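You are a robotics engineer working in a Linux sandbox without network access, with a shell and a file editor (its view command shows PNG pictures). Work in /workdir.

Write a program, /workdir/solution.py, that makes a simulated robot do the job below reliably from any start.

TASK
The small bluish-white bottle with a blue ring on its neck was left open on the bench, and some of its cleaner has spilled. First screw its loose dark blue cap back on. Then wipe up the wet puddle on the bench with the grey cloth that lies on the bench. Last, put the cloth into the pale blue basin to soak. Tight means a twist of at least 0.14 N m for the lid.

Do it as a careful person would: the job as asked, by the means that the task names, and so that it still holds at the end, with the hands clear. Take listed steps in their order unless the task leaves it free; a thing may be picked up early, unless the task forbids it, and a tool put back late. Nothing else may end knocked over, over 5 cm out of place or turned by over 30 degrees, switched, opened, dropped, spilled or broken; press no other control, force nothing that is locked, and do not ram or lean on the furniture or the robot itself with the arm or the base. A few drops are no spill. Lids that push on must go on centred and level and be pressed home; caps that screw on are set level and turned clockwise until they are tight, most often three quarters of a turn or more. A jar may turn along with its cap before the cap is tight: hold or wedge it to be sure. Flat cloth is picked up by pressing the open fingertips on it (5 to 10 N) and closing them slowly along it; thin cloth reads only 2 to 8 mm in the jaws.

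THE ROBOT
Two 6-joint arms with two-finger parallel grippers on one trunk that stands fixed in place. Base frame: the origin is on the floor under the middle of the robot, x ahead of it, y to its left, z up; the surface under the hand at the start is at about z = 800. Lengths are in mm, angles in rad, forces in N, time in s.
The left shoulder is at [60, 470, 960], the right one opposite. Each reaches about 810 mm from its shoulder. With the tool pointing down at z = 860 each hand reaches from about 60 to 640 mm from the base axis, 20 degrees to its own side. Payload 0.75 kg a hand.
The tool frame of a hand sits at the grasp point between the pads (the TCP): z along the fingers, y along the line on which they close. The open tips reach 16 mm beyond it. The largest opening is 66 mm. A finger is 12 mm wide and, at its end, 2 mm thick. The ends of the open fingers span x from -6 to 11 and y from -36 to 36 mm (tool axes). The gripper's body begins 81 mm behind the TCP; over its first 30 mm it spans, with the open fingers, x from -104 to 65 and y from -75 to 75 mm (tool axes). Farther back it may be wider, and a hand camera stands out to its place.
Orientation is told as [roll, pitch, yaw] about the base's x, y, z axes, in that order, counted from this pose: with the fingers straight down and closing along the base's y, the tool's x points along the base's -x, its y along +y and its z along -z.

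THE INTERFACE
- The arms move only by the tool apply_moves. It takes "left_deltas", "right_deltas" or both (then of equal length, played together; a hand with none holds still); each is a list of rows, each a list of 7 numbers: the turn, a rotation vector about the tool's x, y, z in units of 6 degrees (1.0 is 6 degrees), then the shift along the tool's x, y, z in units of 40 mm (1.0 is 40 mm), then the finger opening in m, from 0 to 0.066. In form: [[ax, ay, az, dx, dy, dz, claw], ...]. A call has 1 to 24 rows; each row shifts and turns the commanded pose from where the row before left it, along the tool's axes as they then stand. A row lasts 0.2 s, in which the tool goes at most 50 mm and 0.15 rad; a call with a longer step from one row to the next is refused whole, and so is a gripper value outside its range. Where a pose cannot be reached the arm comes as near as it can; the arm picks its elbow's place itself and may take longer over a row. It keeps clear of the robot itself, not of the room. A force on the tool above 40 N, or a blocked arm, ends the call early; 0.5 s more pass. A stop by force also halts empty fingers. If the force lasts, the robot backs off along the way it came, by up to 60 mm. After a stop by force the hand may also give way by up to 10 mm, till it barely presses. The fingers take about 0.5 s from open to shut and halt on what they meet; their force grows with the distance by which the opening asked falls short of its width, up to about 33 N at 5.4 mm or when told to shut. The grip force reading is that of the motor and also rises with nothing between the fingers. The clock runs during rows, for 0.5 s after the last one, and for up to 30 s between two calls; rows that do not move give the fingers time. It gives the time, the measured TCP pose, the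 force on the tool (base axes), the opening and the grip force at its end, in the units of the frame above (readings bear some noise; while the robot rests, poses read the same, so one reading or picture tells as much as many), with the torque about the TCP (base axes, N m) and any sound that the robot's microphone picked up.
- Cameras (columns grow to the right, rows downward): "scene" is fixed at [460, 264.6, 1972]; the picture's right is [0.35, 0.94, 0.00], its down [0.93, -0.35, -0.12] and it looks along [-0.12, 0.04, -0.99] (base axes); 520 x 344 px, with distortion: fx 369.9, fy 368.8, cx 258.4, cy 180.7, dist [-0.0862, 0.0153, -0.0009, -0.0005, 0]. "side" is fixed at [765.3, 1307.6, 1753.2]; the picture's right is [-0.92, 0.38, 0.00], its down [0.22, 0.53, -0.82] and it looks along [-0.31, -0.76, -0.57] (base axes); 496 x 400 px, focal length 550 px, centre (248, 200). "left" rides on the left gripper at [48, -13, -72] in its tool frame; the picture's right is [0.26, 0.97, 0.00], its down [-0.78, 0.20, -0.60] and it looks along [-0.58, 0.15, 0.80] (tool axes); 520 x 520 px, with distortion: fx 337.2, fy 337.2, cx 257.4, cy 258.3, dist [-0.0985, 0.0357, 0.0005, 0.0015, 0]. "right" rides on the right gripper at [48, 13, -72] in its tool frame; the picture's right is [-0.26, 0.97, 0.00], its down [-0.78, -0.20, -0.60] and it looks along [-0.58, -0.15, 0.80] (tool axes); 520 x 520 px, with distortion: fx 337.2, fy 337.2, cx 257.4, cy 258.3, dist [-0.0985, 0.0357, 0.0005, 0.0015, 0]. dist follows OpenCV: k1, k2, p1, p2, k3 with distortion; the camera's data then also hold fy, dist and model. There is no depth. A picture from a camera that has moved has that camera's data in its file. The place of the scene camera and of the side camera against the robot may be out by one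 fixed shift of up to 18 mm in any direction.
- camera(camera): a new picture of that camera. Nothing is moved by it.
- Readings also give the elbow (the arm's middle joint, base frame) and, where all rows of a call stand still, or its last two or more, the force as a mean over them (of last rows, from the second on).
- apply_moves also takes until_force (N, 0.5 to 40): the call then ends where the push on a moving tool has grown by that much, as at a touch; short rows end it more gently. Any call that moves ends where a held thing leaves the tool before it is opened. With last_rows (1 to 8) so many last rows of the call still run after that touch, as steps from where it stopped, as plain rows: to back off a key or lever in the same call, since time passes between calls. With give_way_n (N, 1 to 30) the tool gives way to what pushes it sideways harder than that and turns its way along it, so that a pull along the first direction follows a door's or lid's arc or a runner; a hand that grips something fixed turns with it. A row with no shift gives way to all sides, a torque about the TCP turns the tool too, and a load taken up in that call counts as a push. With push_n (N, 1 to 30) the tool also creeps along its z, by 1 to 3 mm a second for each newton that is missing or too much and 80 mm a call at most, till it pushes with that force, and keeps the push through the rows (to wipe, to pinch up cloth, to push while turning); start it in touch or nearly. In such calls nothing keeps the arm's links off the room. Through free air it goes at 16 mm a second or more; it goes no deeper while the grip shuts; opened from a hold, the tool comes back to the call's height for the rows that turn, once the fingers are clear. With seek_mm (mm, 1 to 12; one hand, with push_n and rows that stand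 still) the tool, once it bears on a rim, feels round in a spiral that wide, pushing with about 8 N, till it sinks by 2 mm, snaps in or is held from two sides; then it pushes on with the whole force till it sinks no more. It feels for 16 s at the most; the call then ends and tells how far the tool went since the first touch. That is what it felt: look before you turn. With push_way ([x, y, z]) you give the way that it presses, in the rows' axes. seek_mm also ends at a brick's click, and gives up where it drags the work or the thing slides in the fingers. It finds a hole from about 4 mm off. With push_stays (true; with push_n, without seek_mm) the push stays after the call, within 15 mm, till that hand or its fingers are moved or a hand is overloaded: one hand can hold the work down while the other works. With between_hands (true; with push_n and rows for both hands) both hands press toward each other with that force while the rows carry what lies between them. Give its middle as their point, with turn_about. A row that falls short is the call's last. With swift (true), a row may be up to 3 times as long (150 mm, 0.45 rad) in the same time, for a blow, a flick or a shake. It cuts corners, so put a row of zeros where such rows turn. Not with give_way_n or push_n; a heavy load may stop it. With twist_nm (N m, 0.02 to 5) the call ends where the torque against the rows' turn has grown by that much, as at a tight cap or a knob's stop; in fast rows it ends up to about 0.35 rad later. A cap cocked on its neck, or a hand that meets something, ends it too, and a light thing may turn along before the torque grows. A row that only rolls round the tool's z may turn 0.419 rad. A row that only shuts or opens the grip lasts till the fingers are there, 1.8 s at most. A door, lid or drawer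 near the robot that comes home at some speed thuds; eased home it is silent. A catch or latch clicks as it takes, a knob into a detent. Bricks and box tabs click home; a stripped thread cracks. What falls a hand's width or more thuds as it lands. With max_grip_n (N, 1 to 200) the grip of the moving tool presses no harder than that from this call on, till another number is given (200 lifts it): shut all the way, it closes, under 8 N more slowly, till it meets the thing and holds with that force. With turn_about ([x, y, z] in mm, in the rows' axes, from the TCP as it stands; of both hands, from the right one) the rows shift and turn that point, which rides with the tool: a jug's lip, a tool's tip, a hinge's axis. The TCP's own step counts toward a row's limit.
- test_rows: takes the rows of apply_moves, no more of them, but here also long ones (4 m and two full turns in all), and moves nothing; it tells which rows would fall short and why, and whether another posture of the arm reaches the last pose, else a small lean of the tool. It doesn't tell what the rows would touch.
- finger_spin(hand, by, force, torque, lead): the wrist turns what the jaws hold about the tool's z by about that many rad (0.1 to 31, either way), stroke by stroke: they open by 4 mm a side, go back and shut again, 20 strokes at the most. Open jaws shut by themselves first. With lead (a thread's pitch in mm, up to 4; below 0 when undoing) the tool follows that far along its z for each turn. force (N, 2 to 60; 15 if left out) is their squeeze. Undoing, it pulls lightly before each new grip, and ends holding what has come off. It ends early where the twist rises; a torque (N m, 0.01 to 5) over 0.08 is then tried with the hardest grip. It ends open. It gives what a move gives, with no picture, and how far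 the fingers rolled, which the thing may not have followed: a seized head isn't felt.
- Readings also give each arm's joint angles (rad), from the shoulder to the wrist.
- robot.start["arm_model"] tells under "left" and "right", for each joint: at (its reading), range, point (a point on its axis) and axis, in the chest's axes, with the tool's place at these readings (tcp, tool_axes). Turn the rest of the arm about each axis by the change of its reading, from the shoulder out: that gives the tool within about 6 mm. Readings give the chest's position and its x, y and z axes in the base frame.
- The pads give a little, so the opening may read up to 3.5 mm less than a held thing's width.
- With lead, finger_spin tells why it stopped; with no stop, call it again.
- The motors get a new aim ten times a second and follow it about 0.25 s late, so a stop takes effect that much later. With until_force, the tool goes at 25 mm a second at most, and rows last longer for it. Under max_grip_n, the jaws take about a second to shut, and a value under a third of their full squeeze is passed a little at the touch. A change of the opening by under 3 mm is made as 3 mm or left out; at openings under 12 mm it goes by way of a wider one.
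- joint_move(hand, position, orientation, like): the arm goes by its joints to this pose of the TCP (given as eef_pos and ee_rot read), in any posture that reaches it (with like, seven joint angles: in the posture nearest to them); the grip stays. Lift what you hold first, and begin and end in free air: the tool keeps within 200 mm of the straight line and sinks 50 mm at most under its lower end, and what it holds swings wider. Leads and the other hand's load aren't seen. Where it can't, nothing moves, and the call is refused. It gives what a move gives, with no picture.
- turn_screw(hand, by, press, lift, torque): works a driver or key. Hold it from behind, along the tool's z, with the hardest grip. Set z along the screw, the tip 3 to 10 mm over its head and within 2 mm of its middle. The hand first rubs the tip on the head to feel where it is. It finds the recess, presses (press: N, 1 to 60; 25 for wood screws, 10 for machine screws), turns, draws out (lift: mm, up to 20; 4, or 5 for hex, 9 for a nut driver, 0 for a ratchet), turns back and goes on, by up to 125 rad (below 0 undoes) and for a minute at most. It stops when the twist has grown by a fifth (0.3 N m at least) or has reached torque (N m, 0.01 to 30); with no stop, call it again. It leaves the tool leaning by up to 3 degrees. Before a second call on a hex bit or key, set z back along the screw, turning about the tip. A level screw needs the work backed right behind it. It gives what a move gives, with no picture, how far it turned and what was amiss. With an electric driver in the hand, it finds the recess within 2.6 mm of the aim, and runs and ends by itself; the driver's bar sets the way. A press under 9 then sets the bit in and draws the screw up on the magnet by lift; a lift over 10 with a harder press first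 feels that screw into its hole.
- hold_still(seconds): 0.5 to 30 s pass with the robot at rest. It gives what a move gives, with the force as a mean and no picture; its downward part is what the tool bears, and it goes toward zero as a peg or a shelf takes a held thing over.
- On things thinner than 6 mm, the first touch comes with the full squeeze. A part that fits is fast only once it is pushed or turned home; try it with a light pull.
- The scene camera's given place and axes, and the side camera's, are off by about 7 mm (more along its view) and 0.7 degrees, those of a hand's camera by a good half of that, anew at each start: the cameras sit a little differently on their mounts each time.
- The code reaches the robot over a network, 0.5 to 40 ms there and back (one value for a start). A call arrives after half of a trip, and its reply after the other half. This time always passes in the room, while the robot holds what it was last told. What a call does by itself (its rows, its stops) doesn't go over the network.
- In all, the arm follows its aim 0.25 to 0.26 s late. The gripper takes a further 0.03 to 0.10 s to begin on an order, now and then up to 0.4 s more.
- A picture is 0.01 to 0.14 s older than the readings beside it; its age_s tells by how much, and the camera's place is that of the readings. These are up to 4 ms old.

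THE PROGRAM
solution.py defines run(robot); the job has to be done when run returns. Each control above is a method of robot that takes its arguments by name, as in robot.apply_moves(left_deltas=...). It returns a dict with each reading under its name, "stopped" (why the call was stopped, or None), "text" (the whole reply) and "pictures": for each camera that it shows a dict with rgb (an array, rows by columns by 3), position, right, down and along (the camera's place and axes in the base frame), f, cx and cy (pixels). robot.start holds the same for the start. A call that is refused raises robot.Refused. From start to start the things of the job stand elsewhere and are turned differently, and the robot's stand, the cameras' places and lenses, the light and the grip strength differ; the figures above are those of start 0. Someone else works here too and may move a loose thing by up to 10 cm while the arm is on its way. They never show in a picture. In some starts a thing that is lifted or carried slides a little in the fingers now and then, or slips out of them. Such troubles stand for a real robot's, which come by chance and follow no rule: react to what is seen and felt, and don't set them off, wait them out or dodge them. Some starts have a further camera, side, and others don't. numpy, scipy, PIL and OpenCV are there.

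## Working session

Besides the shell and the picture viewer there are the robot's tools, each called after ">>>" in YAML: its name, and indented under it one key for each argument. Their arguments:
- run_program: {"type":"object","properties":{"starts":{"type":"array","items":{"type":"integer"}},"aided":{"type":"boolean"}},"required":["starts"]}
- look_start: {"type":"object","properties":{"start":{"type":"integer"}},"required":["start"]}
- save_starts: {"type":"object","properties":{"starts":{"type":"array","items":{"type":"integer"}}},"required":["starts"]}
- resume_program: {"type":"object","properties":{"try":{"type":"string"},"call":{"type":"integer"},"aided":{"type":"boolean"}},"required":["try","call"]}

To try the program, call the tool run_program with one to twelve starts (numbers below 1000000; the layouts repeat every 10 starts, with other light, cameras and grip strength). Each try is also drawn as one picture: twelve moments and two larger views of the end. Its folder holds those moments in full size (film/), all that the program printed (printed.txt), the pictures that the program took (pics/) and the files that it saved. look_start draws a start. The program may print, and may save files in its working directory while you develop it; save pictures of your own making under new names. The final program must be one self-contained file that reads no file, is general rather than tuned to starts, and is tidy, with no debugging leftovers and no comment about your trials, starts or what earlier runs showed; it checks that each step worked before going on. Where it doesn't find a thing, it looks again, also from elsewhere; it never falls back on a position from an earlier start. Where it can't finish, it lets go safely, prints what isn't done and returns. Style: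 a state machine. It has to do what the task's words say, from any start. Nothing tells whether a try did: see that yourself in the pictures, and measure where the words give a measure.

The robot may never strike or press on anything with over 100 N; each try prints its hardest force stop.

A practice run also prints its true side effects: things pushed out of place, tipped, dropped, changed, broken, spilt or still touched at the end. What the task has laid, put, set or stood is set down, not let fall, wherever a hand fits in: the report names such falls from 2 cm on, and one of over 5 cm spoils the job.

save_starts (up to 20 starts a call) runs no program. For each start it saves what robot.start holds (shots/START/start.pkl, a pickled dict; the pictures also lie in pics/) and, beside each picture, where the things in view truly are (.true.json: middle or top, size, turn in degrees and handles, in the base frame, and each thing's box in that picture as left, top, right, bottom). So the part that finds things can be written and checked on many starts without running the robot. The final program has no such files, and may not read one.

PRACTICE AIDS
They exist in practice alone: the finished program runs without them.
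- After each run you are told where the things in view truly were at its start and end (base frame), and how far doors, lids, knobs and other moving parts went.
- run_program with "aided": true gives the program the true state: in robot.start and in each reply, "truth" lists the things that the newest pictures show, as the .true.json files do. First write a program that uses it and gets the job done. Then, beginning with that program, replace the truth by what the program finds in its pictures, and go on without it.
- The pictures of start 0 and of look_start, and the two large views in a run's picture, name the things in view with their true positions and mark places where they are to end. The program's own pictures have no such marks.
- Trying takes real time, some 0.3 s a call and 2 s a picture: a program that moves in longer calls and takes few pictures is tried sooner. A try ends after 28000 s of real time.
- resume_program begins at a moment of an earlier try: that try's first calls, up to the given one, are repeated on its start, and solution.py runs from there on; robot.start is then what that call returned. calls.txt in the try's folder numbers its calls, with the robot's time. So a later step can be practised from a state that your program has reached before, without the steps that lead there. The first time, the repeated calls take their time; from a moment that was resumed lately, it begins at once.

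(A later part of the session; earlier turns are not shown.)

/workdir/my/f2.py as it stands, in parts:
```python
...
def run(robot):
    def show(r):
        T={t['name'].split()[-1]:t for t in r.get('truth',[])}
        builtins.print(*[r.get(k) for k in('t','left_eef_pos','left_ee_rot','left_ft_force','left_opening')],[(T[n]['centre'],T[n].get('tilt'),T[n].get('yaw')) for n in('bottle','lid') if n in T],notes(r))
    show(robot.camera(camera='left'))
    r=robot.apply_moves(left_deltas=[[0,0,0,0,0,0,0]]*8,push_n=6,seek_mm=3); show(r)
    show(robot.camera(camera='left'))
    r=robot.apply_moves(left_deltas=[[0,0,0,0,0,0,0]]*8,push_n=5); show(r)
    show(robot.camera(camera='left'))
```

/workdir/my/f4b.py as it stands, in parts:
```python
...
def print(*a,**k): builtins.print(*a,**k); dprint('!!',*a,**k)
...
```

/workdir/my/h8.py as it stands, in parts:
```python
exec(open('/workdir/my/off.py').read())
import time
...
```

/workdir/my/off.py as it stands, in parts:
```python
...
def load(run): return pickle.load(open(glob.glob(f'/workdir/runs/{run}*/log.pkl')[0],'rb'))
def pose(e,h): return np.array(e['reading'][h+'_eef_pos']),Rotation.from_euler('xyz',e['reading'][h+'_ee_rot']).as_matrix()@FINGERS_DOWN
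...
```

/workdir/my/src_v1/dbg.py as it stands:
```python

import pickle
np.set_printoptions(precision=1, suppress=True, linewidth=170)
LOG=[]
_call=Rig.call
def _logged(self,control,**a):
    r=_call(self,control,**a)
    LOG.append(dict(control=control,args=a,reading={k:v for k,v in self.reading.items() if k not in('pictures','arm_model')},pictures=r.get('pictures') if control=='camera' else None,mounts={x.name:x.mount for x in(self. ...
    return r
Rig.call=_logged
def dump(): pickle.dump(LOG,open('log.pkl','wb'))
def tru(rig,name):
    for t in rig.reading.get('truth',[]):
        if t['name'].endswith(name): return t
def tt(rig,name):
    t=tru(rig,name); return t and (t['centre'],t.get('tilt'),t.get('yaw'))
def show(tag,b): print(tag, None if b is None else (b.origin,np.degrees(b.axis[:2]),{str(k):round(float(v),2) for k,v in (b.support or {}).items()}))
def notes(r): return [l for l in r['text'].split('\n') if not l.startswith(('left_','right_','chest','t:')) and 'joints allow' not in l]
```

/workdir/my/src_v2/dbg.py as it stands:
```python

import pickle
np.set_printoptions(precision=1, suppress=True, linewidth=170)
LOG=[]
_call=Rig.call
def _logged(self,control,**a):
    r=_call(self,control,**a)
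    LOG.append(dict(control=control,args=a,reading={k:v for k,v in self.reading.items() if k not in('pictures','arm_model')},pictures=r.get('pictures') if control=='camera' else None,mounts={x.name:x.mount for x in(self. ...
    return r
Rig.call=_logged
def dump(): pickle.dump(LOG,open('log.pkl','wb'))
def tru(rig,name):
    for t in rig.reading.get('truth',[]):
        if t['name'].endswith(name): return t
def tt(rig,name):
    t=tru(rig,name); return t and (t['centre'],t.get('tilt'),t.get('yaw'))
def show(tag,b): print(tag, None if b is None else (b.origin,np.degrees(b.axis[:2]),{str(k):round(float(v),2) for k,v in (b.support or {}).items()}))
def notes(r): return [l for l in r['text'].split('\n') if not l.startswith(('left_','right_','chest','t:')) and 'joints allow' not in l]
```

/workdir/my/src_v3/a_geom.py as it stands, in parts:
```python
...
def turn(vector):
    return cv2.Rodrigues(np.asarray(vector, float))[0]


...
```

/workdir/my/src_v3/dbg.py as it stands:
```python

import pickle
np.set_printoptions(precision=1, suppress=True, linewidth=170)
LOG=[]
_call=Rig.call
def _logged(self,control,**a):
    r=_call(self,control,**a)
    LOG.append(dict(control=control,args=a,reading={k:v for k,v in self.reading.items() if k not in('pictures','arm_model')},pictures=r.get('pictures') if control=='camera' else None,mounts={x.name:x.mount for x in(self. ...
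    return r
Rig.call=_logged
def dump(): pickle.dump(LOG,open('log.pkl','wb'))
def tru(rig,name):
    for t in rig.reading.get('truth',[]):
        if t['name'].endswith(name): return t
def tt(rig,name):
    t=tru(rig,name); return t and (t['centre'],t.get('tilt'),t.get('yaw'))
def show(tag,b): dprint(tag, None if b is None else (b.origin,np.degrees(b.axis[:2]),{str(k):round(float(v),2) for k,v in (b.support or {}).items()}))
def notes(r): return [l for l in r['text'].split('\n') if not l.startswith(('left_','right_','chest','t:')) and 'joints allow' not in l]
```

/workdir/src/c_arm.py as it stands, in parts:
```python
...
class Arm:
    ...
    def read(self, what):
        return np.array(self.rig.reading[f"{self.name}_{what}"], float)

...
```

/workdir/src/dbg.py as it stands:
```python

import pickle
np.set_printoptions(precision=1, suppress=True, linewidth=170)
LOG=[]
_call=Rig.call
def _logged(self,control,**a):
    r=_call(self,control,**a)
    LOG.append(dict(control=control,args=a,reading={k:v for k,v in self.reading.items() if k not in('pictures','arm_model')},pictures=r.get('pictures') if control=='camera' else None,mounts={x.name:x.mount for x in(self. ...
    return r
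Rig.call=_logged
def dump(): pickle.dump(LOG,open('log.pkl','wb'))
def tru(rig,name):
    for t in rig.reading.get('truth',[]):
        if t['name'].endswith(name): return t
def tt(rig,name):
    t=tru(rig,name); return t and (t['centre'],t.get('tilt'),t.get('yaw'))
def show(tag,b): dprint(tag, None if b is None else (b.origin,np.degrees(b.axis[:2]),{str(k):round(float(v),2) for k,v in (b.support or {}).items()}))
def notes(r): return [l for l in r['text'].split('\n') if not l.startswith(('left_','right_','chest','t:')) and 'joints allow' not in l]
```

View /workdir/my/a.png

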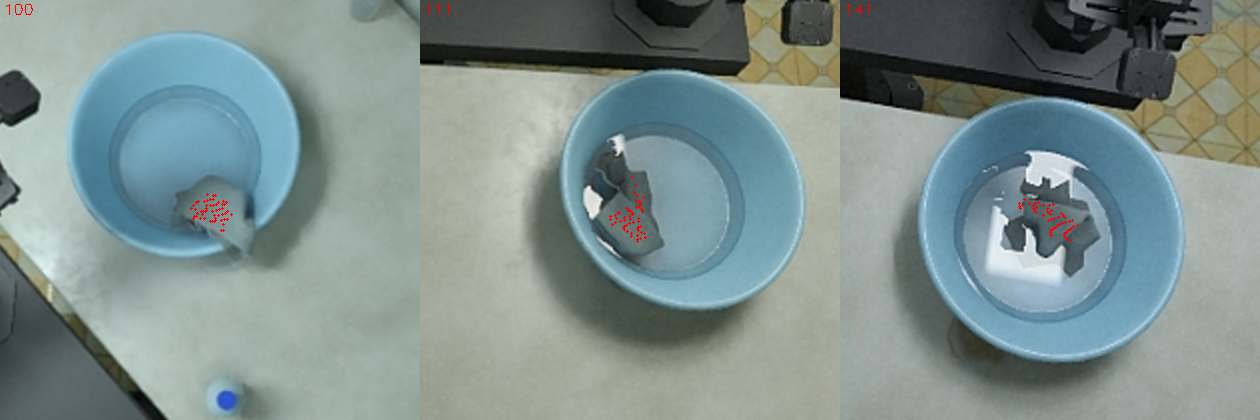

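```bash
cd /workdir && cat > my/h9.py <<'EOF'
exec(open('/workdir/my/off.py').read())
import re
run=sys.argv[1]; L=load(run); txt=open(glob.glob(f'runs/{run}*/dbg.txt')[0]).read()
offs={int(m[1]):m[2] for m in re.finditer(r'\[(\d+)\] in hand[^\n]*?(?:\n  )?off (\[.*?\])',txt)}
for i in range(int(sys.argv[2]),int(sys.argv[3])+1):
    e=L[i-1]; r=e['reading']; t,R=pose(e,'left'); T={x['name'].split()[-1]:x for x in r.get('truth',[])}
    if e['control']=='camera': print('      off',offs.get(i)); continue
    q,Q=pose(L[i-2],'left'); q0=q.copy()
    for w in e['args'].get('left_deltas',[]): q=q+Q@np.array(w[3:6])*40; Q=Q@turn(np.array(w[:3])*np.radians(6))
    tr=np.subtract(T['lid']['centre'],T['bottle']['centre'])-[0,0,104.8] if 'lid' in T and 'bottle' in T else None
    print(i,'P' if 'push_n' in e['args'] else ' ',t,'ask',q-q0,'got',t-q0,'z',R[:2,2]*100,'j',' '.join('%.3f'%x for x in np.array(r['left_joint angles'])[[0,1,3,4,5]]),'F',np.array(r['left_ft_force']).round(),'true',tr,T.get('lid',{}).get('tilt'))
EOF
python3 my/h9.py 028_start39 42 83; python3 my/h9.py 028_start39 115 140;  python3 my/h9.py 028_start39 184 189
```

```text
42   [ 308.5   38.1 1044.5] ask [ -9.8 -14.4 -25.3] got [ -8.5 -15.7 -20.5] z [-3.1 -4.5] j 1.028 0.508 0.894 0.051 1.716 F [ 5. -4.  9.] true [ 0.  -2.  43.2] 1
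      off [ 1.3 -3.8 47. ]
44   [ 306.4   39.6 1017.1] ask [ -1.3   3.8 -16.7] got [ -2.1   1.5 -27.4] z [-5.7 -2.6] j 1.025 0.510 0.983 0.063 1.658 F [ 10. -15.   7.] true [-2.  -2.  16.2] 1
      off [-1.4 -2.1 19.7]
46   [ 308.4   40.9 1012.1] ask [ 1.4  2.1 -4.3] got [ 2.   1.3 -5. ] z [-5.9 -2.3] j 1.021 0.510 1.000 0.065 1.642 F [ 10. -16.   7.] true [ 0.   0.  11.2] 1
      off [ 0.3 -0.6 13.6]
48   [ 307.9   42.  1006.8] ask [-0.3  0.6 -1.6] got [-0.5  1.1 -5.3] z [-6.4 -1.8] j 1.019 0.510 1.018 0.065 1.632 F [ 10. -18.   5.] true [1.  1.  6.2] 2
      off [0.1 0.8 8.1]
50   [ 308.6   42.2 1001.3] ask [  0.    0.  -14.1] got [ 0.7  0.2 -5.5] z [-6.  -2.8] j 1.018 0.501 1.051 0.066 1.597 F [ 10. -18.  14.] true [1.  1.  0.2] 1
51 P [ 308.7   42.1 1001.2] ask [0. 0. 0.] got [ 0.1 -0.1 -0.1] z [-5.6 -3.4] j 1.018 0.496 1.059 0.066 1.588 F [ 11. -18.  14.] true [1.  1.  1.2] 0
52 P [ 308.7   42.1 1001.2] ask [0. 0. 0.] got [0. 0. 0.] z [-5.7 -3.5] j 1.018 0.494 1.063 0.066 1.585 F [ 12. -18.  14.] true [1.  1.  1.2] 0
53   [ 307.    44.  1018.9] ask [ 0.  0. 22.] got [-1.7  1.9 17.7] z [-6.1 -3. ] j 1.018 0.492 1.005 0.068 1.649 F [-11.  17. -11.] true [ 0.   3.  18.2] 1
      off [-0.6  1.8 20.2]
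55   [ 308.    42.7 1019.7] ask [-0.1 -3.5 -3.5] got [ 1.  -1.3  0.8] z [-5.9 -3.3] j 1.018 0.496 0.997 0.068 1.651 F [-11.  21.  -9.] true [ 1.   1.  19.2] 0
      off [ 0.4  0.5 21.4]
57   [ 307.    40.4 1017.5] ask [-1.  -2.3 -4. ] got [-1.  -2.3 -2.2] z [-5.9 -3.3] j 1.023 0.503 0.993 0.068 1.648 F [-7. 13. -2.] true [ 0.  -1.  16.2] 0
      off [-0.7 -2.1 19.5]
59   [ 307.8   38.7 1016.8] ask [ 0.1  0.4 -3.2] got [ 0.8 -1.7 -0.7] z [-5.5 -3.9] j 1.023 0.504 0.993 0.068 1.639 F [ 3. -6.  8.] true [ 0.  -3.  16.2] 0
      off [ 0.3 -3.9 18.7]
61   [ 307.6   39.2 1009.4] ask [-1.   2.2 -2.8] got [-0.2  0.5 -7.4] z [-5.9 -3.3] j 1.023 0.504 1.016 0.068 1.621 F [  6. -10.   8.] true [ 0.  -2.   9.2] 0
      off [-0.1 -3.1 11.3]
63   [ 306.5   40.7 1003.1] ask [-0.6  1.4 -1.5] got [-1.1  1.5 -6.3] z [-6.3 -2.5] j 1.023 0.504 1.037 0.068 1.611 F [ 10. -15.   7.] true [-1.  -2.   2.2] 1
      off [-1.2 -1.8  5.3]
65   [ 306.3   40.5 1001.1] ask [ 0.   0.  -8.8] got [-0.2 -0.2 -2. ] z [-5.6 -3.7] j 1.023 0.494 1.065 0.068 1.581 F [ 12. -18.  16.] true [-1.  -1.   1.2] 0
66 P [ 306.3   40.6 1001. ] ask [0. 0. 0.] got [ 0.   0.1 -0.1] z [-5.4 -3.9] j 1.023 0.489 1.070 0.068 1.576 F [  8. -12.  12.] true [-1.  -1.   1.2] 0
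67 P [ 306.3   40.6 1001. ] ask [0. 0. 0.] got [0. 0. 0.] z [-5.3 -4.2] j 1.023 0.489 1.072 0.068 1.574 F [ 10. -16.  15.] true [-1.  -1.   1.2] 0
68   [ 305.    42.3 1019.2] ask [ 0.  0. 22.] got [-1.3  1.7 18.2] z [-5.7 -3.4] j 1.023 0.489 1.012 0.068 1.641 F [-12.  21. -10.] true [-2.   0.  18.2] 0
      off [-2.3 -0.3 20.5]
70   [ 306.3   40.4 1017.3] ask [ 2.1 -1.5 -3.3] got [ 1.3 -1.9 -1.9] z [-5.7 -3.4] j 1.023 0.499 1.000 0.068 1.642 F [-13.  22.  -9.] true [-1.  -2.  16.2] 0
      off [-1.1 -2.3 19.5]
72   [ 307.3   39.9 1017.4] ask [ 1.   0.5 -2.9] got [ 1.  -0.5  0.1] z [-5.4 -3.7] j 1.021 0.499 0.998 0.068 1.639 F [ 1. -4.  6.] true [ 0.  -2.  17.2] 0
      off [-0.2 -2.7 19. ]
74   [ 307.6   39.8 1013.1] ask [ 0.   0.9 -2.6] got [ 0.3 -0.1 -4.3] z [-5.6 -3.7] j 1.021 0.501 1.011 0.068 1.628 F [ 5. -8.  8.] true [ 0.  -2.  12.2] 0
      off [ 0.2 -2.5 15.3]
76   [ 307.4   41.1 1008.3] ask [-0.3  0.7 -1.5] got [-0.2  1.3 -4.8] z [-5.9 -3. ] j 1.021 0.501 1.026 0.068 1.618 F [  6. -12.   7.] true [ 0.  -1.   7.2] 1
      off [-0.2 -1.4 10.3]
78   [ 307.7   40.4 1000.1] ask [  0.    0.  -13.1] got [ 0.3 -0.7 -8.2] z [-5.6 -3.9] j 1.021 0.496 1.063 0.068 1.580 F [  9. -18.  16.] true [ 0.  -2.  -0.8] 3
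79 P [307.4  39.9 997. ] ask [0. 0. 0.] got [-0.3 -0.5 -3.1] z [-5.5 -4.1] j 1.021 0.494 1.075 0.070 1.566 F [  6. -12.  11.] true [-1.  -4.  -1.8] 16
80 P [307.8  40.5 993.6] ask [0. 0. 0.] got [ 0.4  0.6 -3.4] z [-5.4 -4.5] j 1.019 0.489 1.094 0.070 1.548 F [  6. -10.  13.] true [-1.  -3.  -6.8] 15
81   [ 306.7   41.9 1007.6] ask [ 0.  0. 22.] got [-1.1  1.4 14. ] z [-6.  -3.4] j 1.019 0.492 1.042 0.070 1.609 F [-13.  20. -10.] true [-1.  -2.   7.2] 15
82   [ 308.1   40.8 1015.8] ask [ 1.1 -1.4  8. ] got [ 1.4 -1.1  8.2] z [-5.3 -4.2] j 1.019 0.494 1.014 0.068 1.627 F [-7. 11. -3.] true [ 0.  -3.  15.2] 15
      off None
115   [ 307.5   43.9 1012.5] ask [ 2.2  2.4 -4.1] got [ 2.5  2.4 -7.1] z [-6.3 -2.2] j 1.019 0.497 1.018 0.065 1.639 F [ 10. -18.   7.] true [1.  1.  9.2] 1
      off [-0.   0.2 11.5]
117   [ 307.9   43.8 1012.1] ask [ 0.  -0.2 -1.5] got [ 0.4 -0.1 -0.4] z [-6.1 -2.4] j 1.018 0.497 1.021 0.066 1.635 F [ 10. -16.   7.] true [1.  1.  8.2] 1
      off [ 0.6  0.4 10.8]
119   [ 308.4   43.7 1004.2] ask [  0.    0.  -16.8] got [ 0.5 -0.1 -7.9] z [-5.4 -3.9] j 1.018 0.483 1.070 0.066 1.583 F [ 10. -16.  16.] true [1.  1.  0.2] 0
120 P [ 308.3   43.8 1004.3] ask [0. 0. 0.] got [-0.1  0.1  0.1] z [-5.  -4.3] j 1.018 0.480 1.075 0.066 1.576 F [ 10. -18.  16.] true [1.  1.  0.2] 0
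121 P [ 308.3   43.8 1004.2] ask [0. 0. 0.] got [ 0.   0.  -0.1] z [-5.1 -4.4] j 1.018 0.478 1.077 0.066 1.576 F [  6. -10.  12.] true [1.  1.  1.2] 0
122   [ 306.9   45.6 1020. ] ask [ 0.  0. 22.] got [-1.4  1.8 15.8] z [-5.4 -3.7] j 1.018 0.478 1.025 0.066 1.635 F [-12.  19. -10.] true [ 0.   3.  17.2] 0
123   [ 308.1   44.  1028.6] ask [ 1.4 -1.8  6.2] got [ 1.2 -1.6  8.6] z [-5.1 -4.6] j 1.018 0.482 0.990 0.068 1.656 F [-14.  20.  -9.] true [ 1.   1.  25.2] 1
      off [ 0.9  0.1 27. ]
125   [ 309.    42.5 1028.5] ask [-1.7 -1.7 -6.3] got [ 0.9 -1.5 -0.1] z [-4.6 -5.2] j 1.016 0.483 0.988 0.068 1.649 F [ 3. -4.  8.] true [ 2.  -1.  25.2] 1
      off [ 2.2 -1.6 26.9]
127   [ 306.3   41.9 1016.8] ask [-3.   0.  -6.3] got [ -2.7  -0.6 -11.7] z [-5.3 -4.4] j 1.021 0.485 1.025 0.068 1.621 F [ 6. -8.  6.] true [ 0.  -1.  14.2] 0
      off [-0.4 -1.9 15.4]
129   [ 305.7   41.4 1013.7] ask [-0.3  0.3 -1.5] got [-0.6 -0.5 -3.1] z [-5.3 -4.4] j 1.023 0.485 1.035 0.068 1.613 F [ 7. -9.  8.] true [-1.  -2.  11.2] 0
      off [-1.  -2.6 12.3]
131   [ 305.    41.9 1009.9] ask [ 0.2  1.  -1.5] got [-0.7  0.5 -3.8] z [-5.6 -3.6] j 1.023 0.485 1.047 0.068 1.606 F [  9. -13.   8.] true [-2.  -1.   7.2] 0
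      off [-1.9 -2.   8.8]
133   [ 304.9   41.9 1008.4] ask [ 1.1  0.4 -1.5] got [-0.1  0.  -1.5] z [-5.7 -3.8] j 1.025 0.485 1.052 0.068 1.600 F [  8. -12.   7.] true [-2.  -1.   5.2] 0
      off [-1.9 -2.   7.4]
135   [ 305.8   42.5 1007.9] ask [ 1.1  0.5 -1.5] got [ 0.9  0.6 -0.5] z [-5.7 -3.8] j 1.021 0.485 1.054 0.068 1.599 F [  6. -10.   7.] true [-1.  -1.   5.2] 0
      off [-1.2 -1.5  6.6]
137   [ 306.3   41.9 1003.9] ask [ 0.   0.  -9.7] got [ 0.5 -0.6 -4. ] z [-5.1 -4.9] j 1.021 0.478 1.079 0.068 1.571 F [ 10. -17.  16.] true [-1.  -1.   0.2] 1
138 P [ 306.4   41.7 1003.7] ask [0. 0. 0.] got [ 0.1 -0.2 -0.2] z [-4.9 -5. ] j 1.021 0.476 1.082 0.070 1.566 F [ 10. -19.  16.] true [-1.  -2.   1.2] 2
139 P [ 306.    41.2 1002.6] ask [0. 0. 0.] got [-0.4 -0.5 -1.1] z [-4.9 -5.3] j 1.021 0.475 1.089 0.072 1.557 F [ 2. -2.  5.] true [-1.  -2.   0.2] 5
140   [ 305.1   43.2 1021.7] ask [ 0.  0. 22.] got [-0.9  2.  19.1] z [-5.2 -4.7] j 1.021 0.475 1.026 0.070 1.628 F [-13.  21. -10.] true [-2.   0.  18.2] 6
184   [ 307.5   43.8 1009.1] ask [-0.5 -1.3 -1.5] got [-0.1  0.1  0.4] z [-6.3 -2.8] j 1.018 0.494 1.033 0.068 1.623 F [  7. -11.   0.] true [1.  1.  8.2] 1
      off [0.5 1.2 9.7]
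186   [ 307.5   42.9 1009.4] ask [-0.5 -1.2 -1.5] got [ 0.  -0.9  0.3] z [-6.1 -3.2] j 1.018 0.494 1.035 0.070 1.618 F [ 12. -18.   7.] true [1.  1.  8.2] 1
      off [ 0.7  0.2 10.2]
188   [306.6  42.  994.3] ask [  0.    0.  -16.2] got [ -0.9  -0.9 -15.1] z [-5.9 -3.3] j 1.019 0.492 1.087 0.070 1.566 F [ 11. -19.   6.] true [ 0.  -1.  -6.8] 1
189 P [306.4  42.  980.5] ask [0. 0. 0.] got [ -0.2   0.  -13.8] z [-5.3 -4.5] j 1.019 0.482 1.150 0.070 1.497 F [ 12. -17.  12.] true [  0.    0.  -20.8] 0
```

```bash
cd /workdir; ls; ls src my | head -120; wc -l src/*.py; cat mk.sh
```

```text
__pycache__
mk.sh
my
pics
runs
shots
solution.py
src
start0
my:
a.png
a1.py
a2.py
a3.py
a4.py
a5.py
a6.py
a7.py
b.png
b1.py
b2.py
b3.py
b4.py
b5.py
basins.pkl
c1.py
c2.py
c3.py
c4.py
c5.py
c6.py
cam.py
d1.py
d2.py
d3.py
d4.py
d5.py
d6.py
d7.py
e1.py
e2.py
e3.py
e4.py
e5.py
e6.py
e7.py
e8.py
e9.py
ed.py
f1.py
f2.py
f3.py
f4.py
f4b.py
full.py
h1.py
h2.py
h3.py
h4.py
h5.py
h6.py
h7.py
h8.py
h9.py
j.py
lay.py
lib0.py
m.py
mkb.py
off.py
r.py
sheet.py
sheet_scene_0.png
sheet_scene_10.png
src_v1
src_v2
src_v3
t.py
t2.py
v0.py
wrap.py

src:
a_geom.py
b_view.py
b_wide.py
c_arm.py
d_job.py
dbg.py
  105 src/a_geom.py
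  297 src/b_view.py
  179 src/b_wide.py
  242 src/c_arm.py
  696 src/d_job.py
   18 src/dbg.py
 1537 total
cd /workdir; cat src/[a-z]_*.py src/dbg.py $1 > solution.py; python3 -m py_compile solution.py
```

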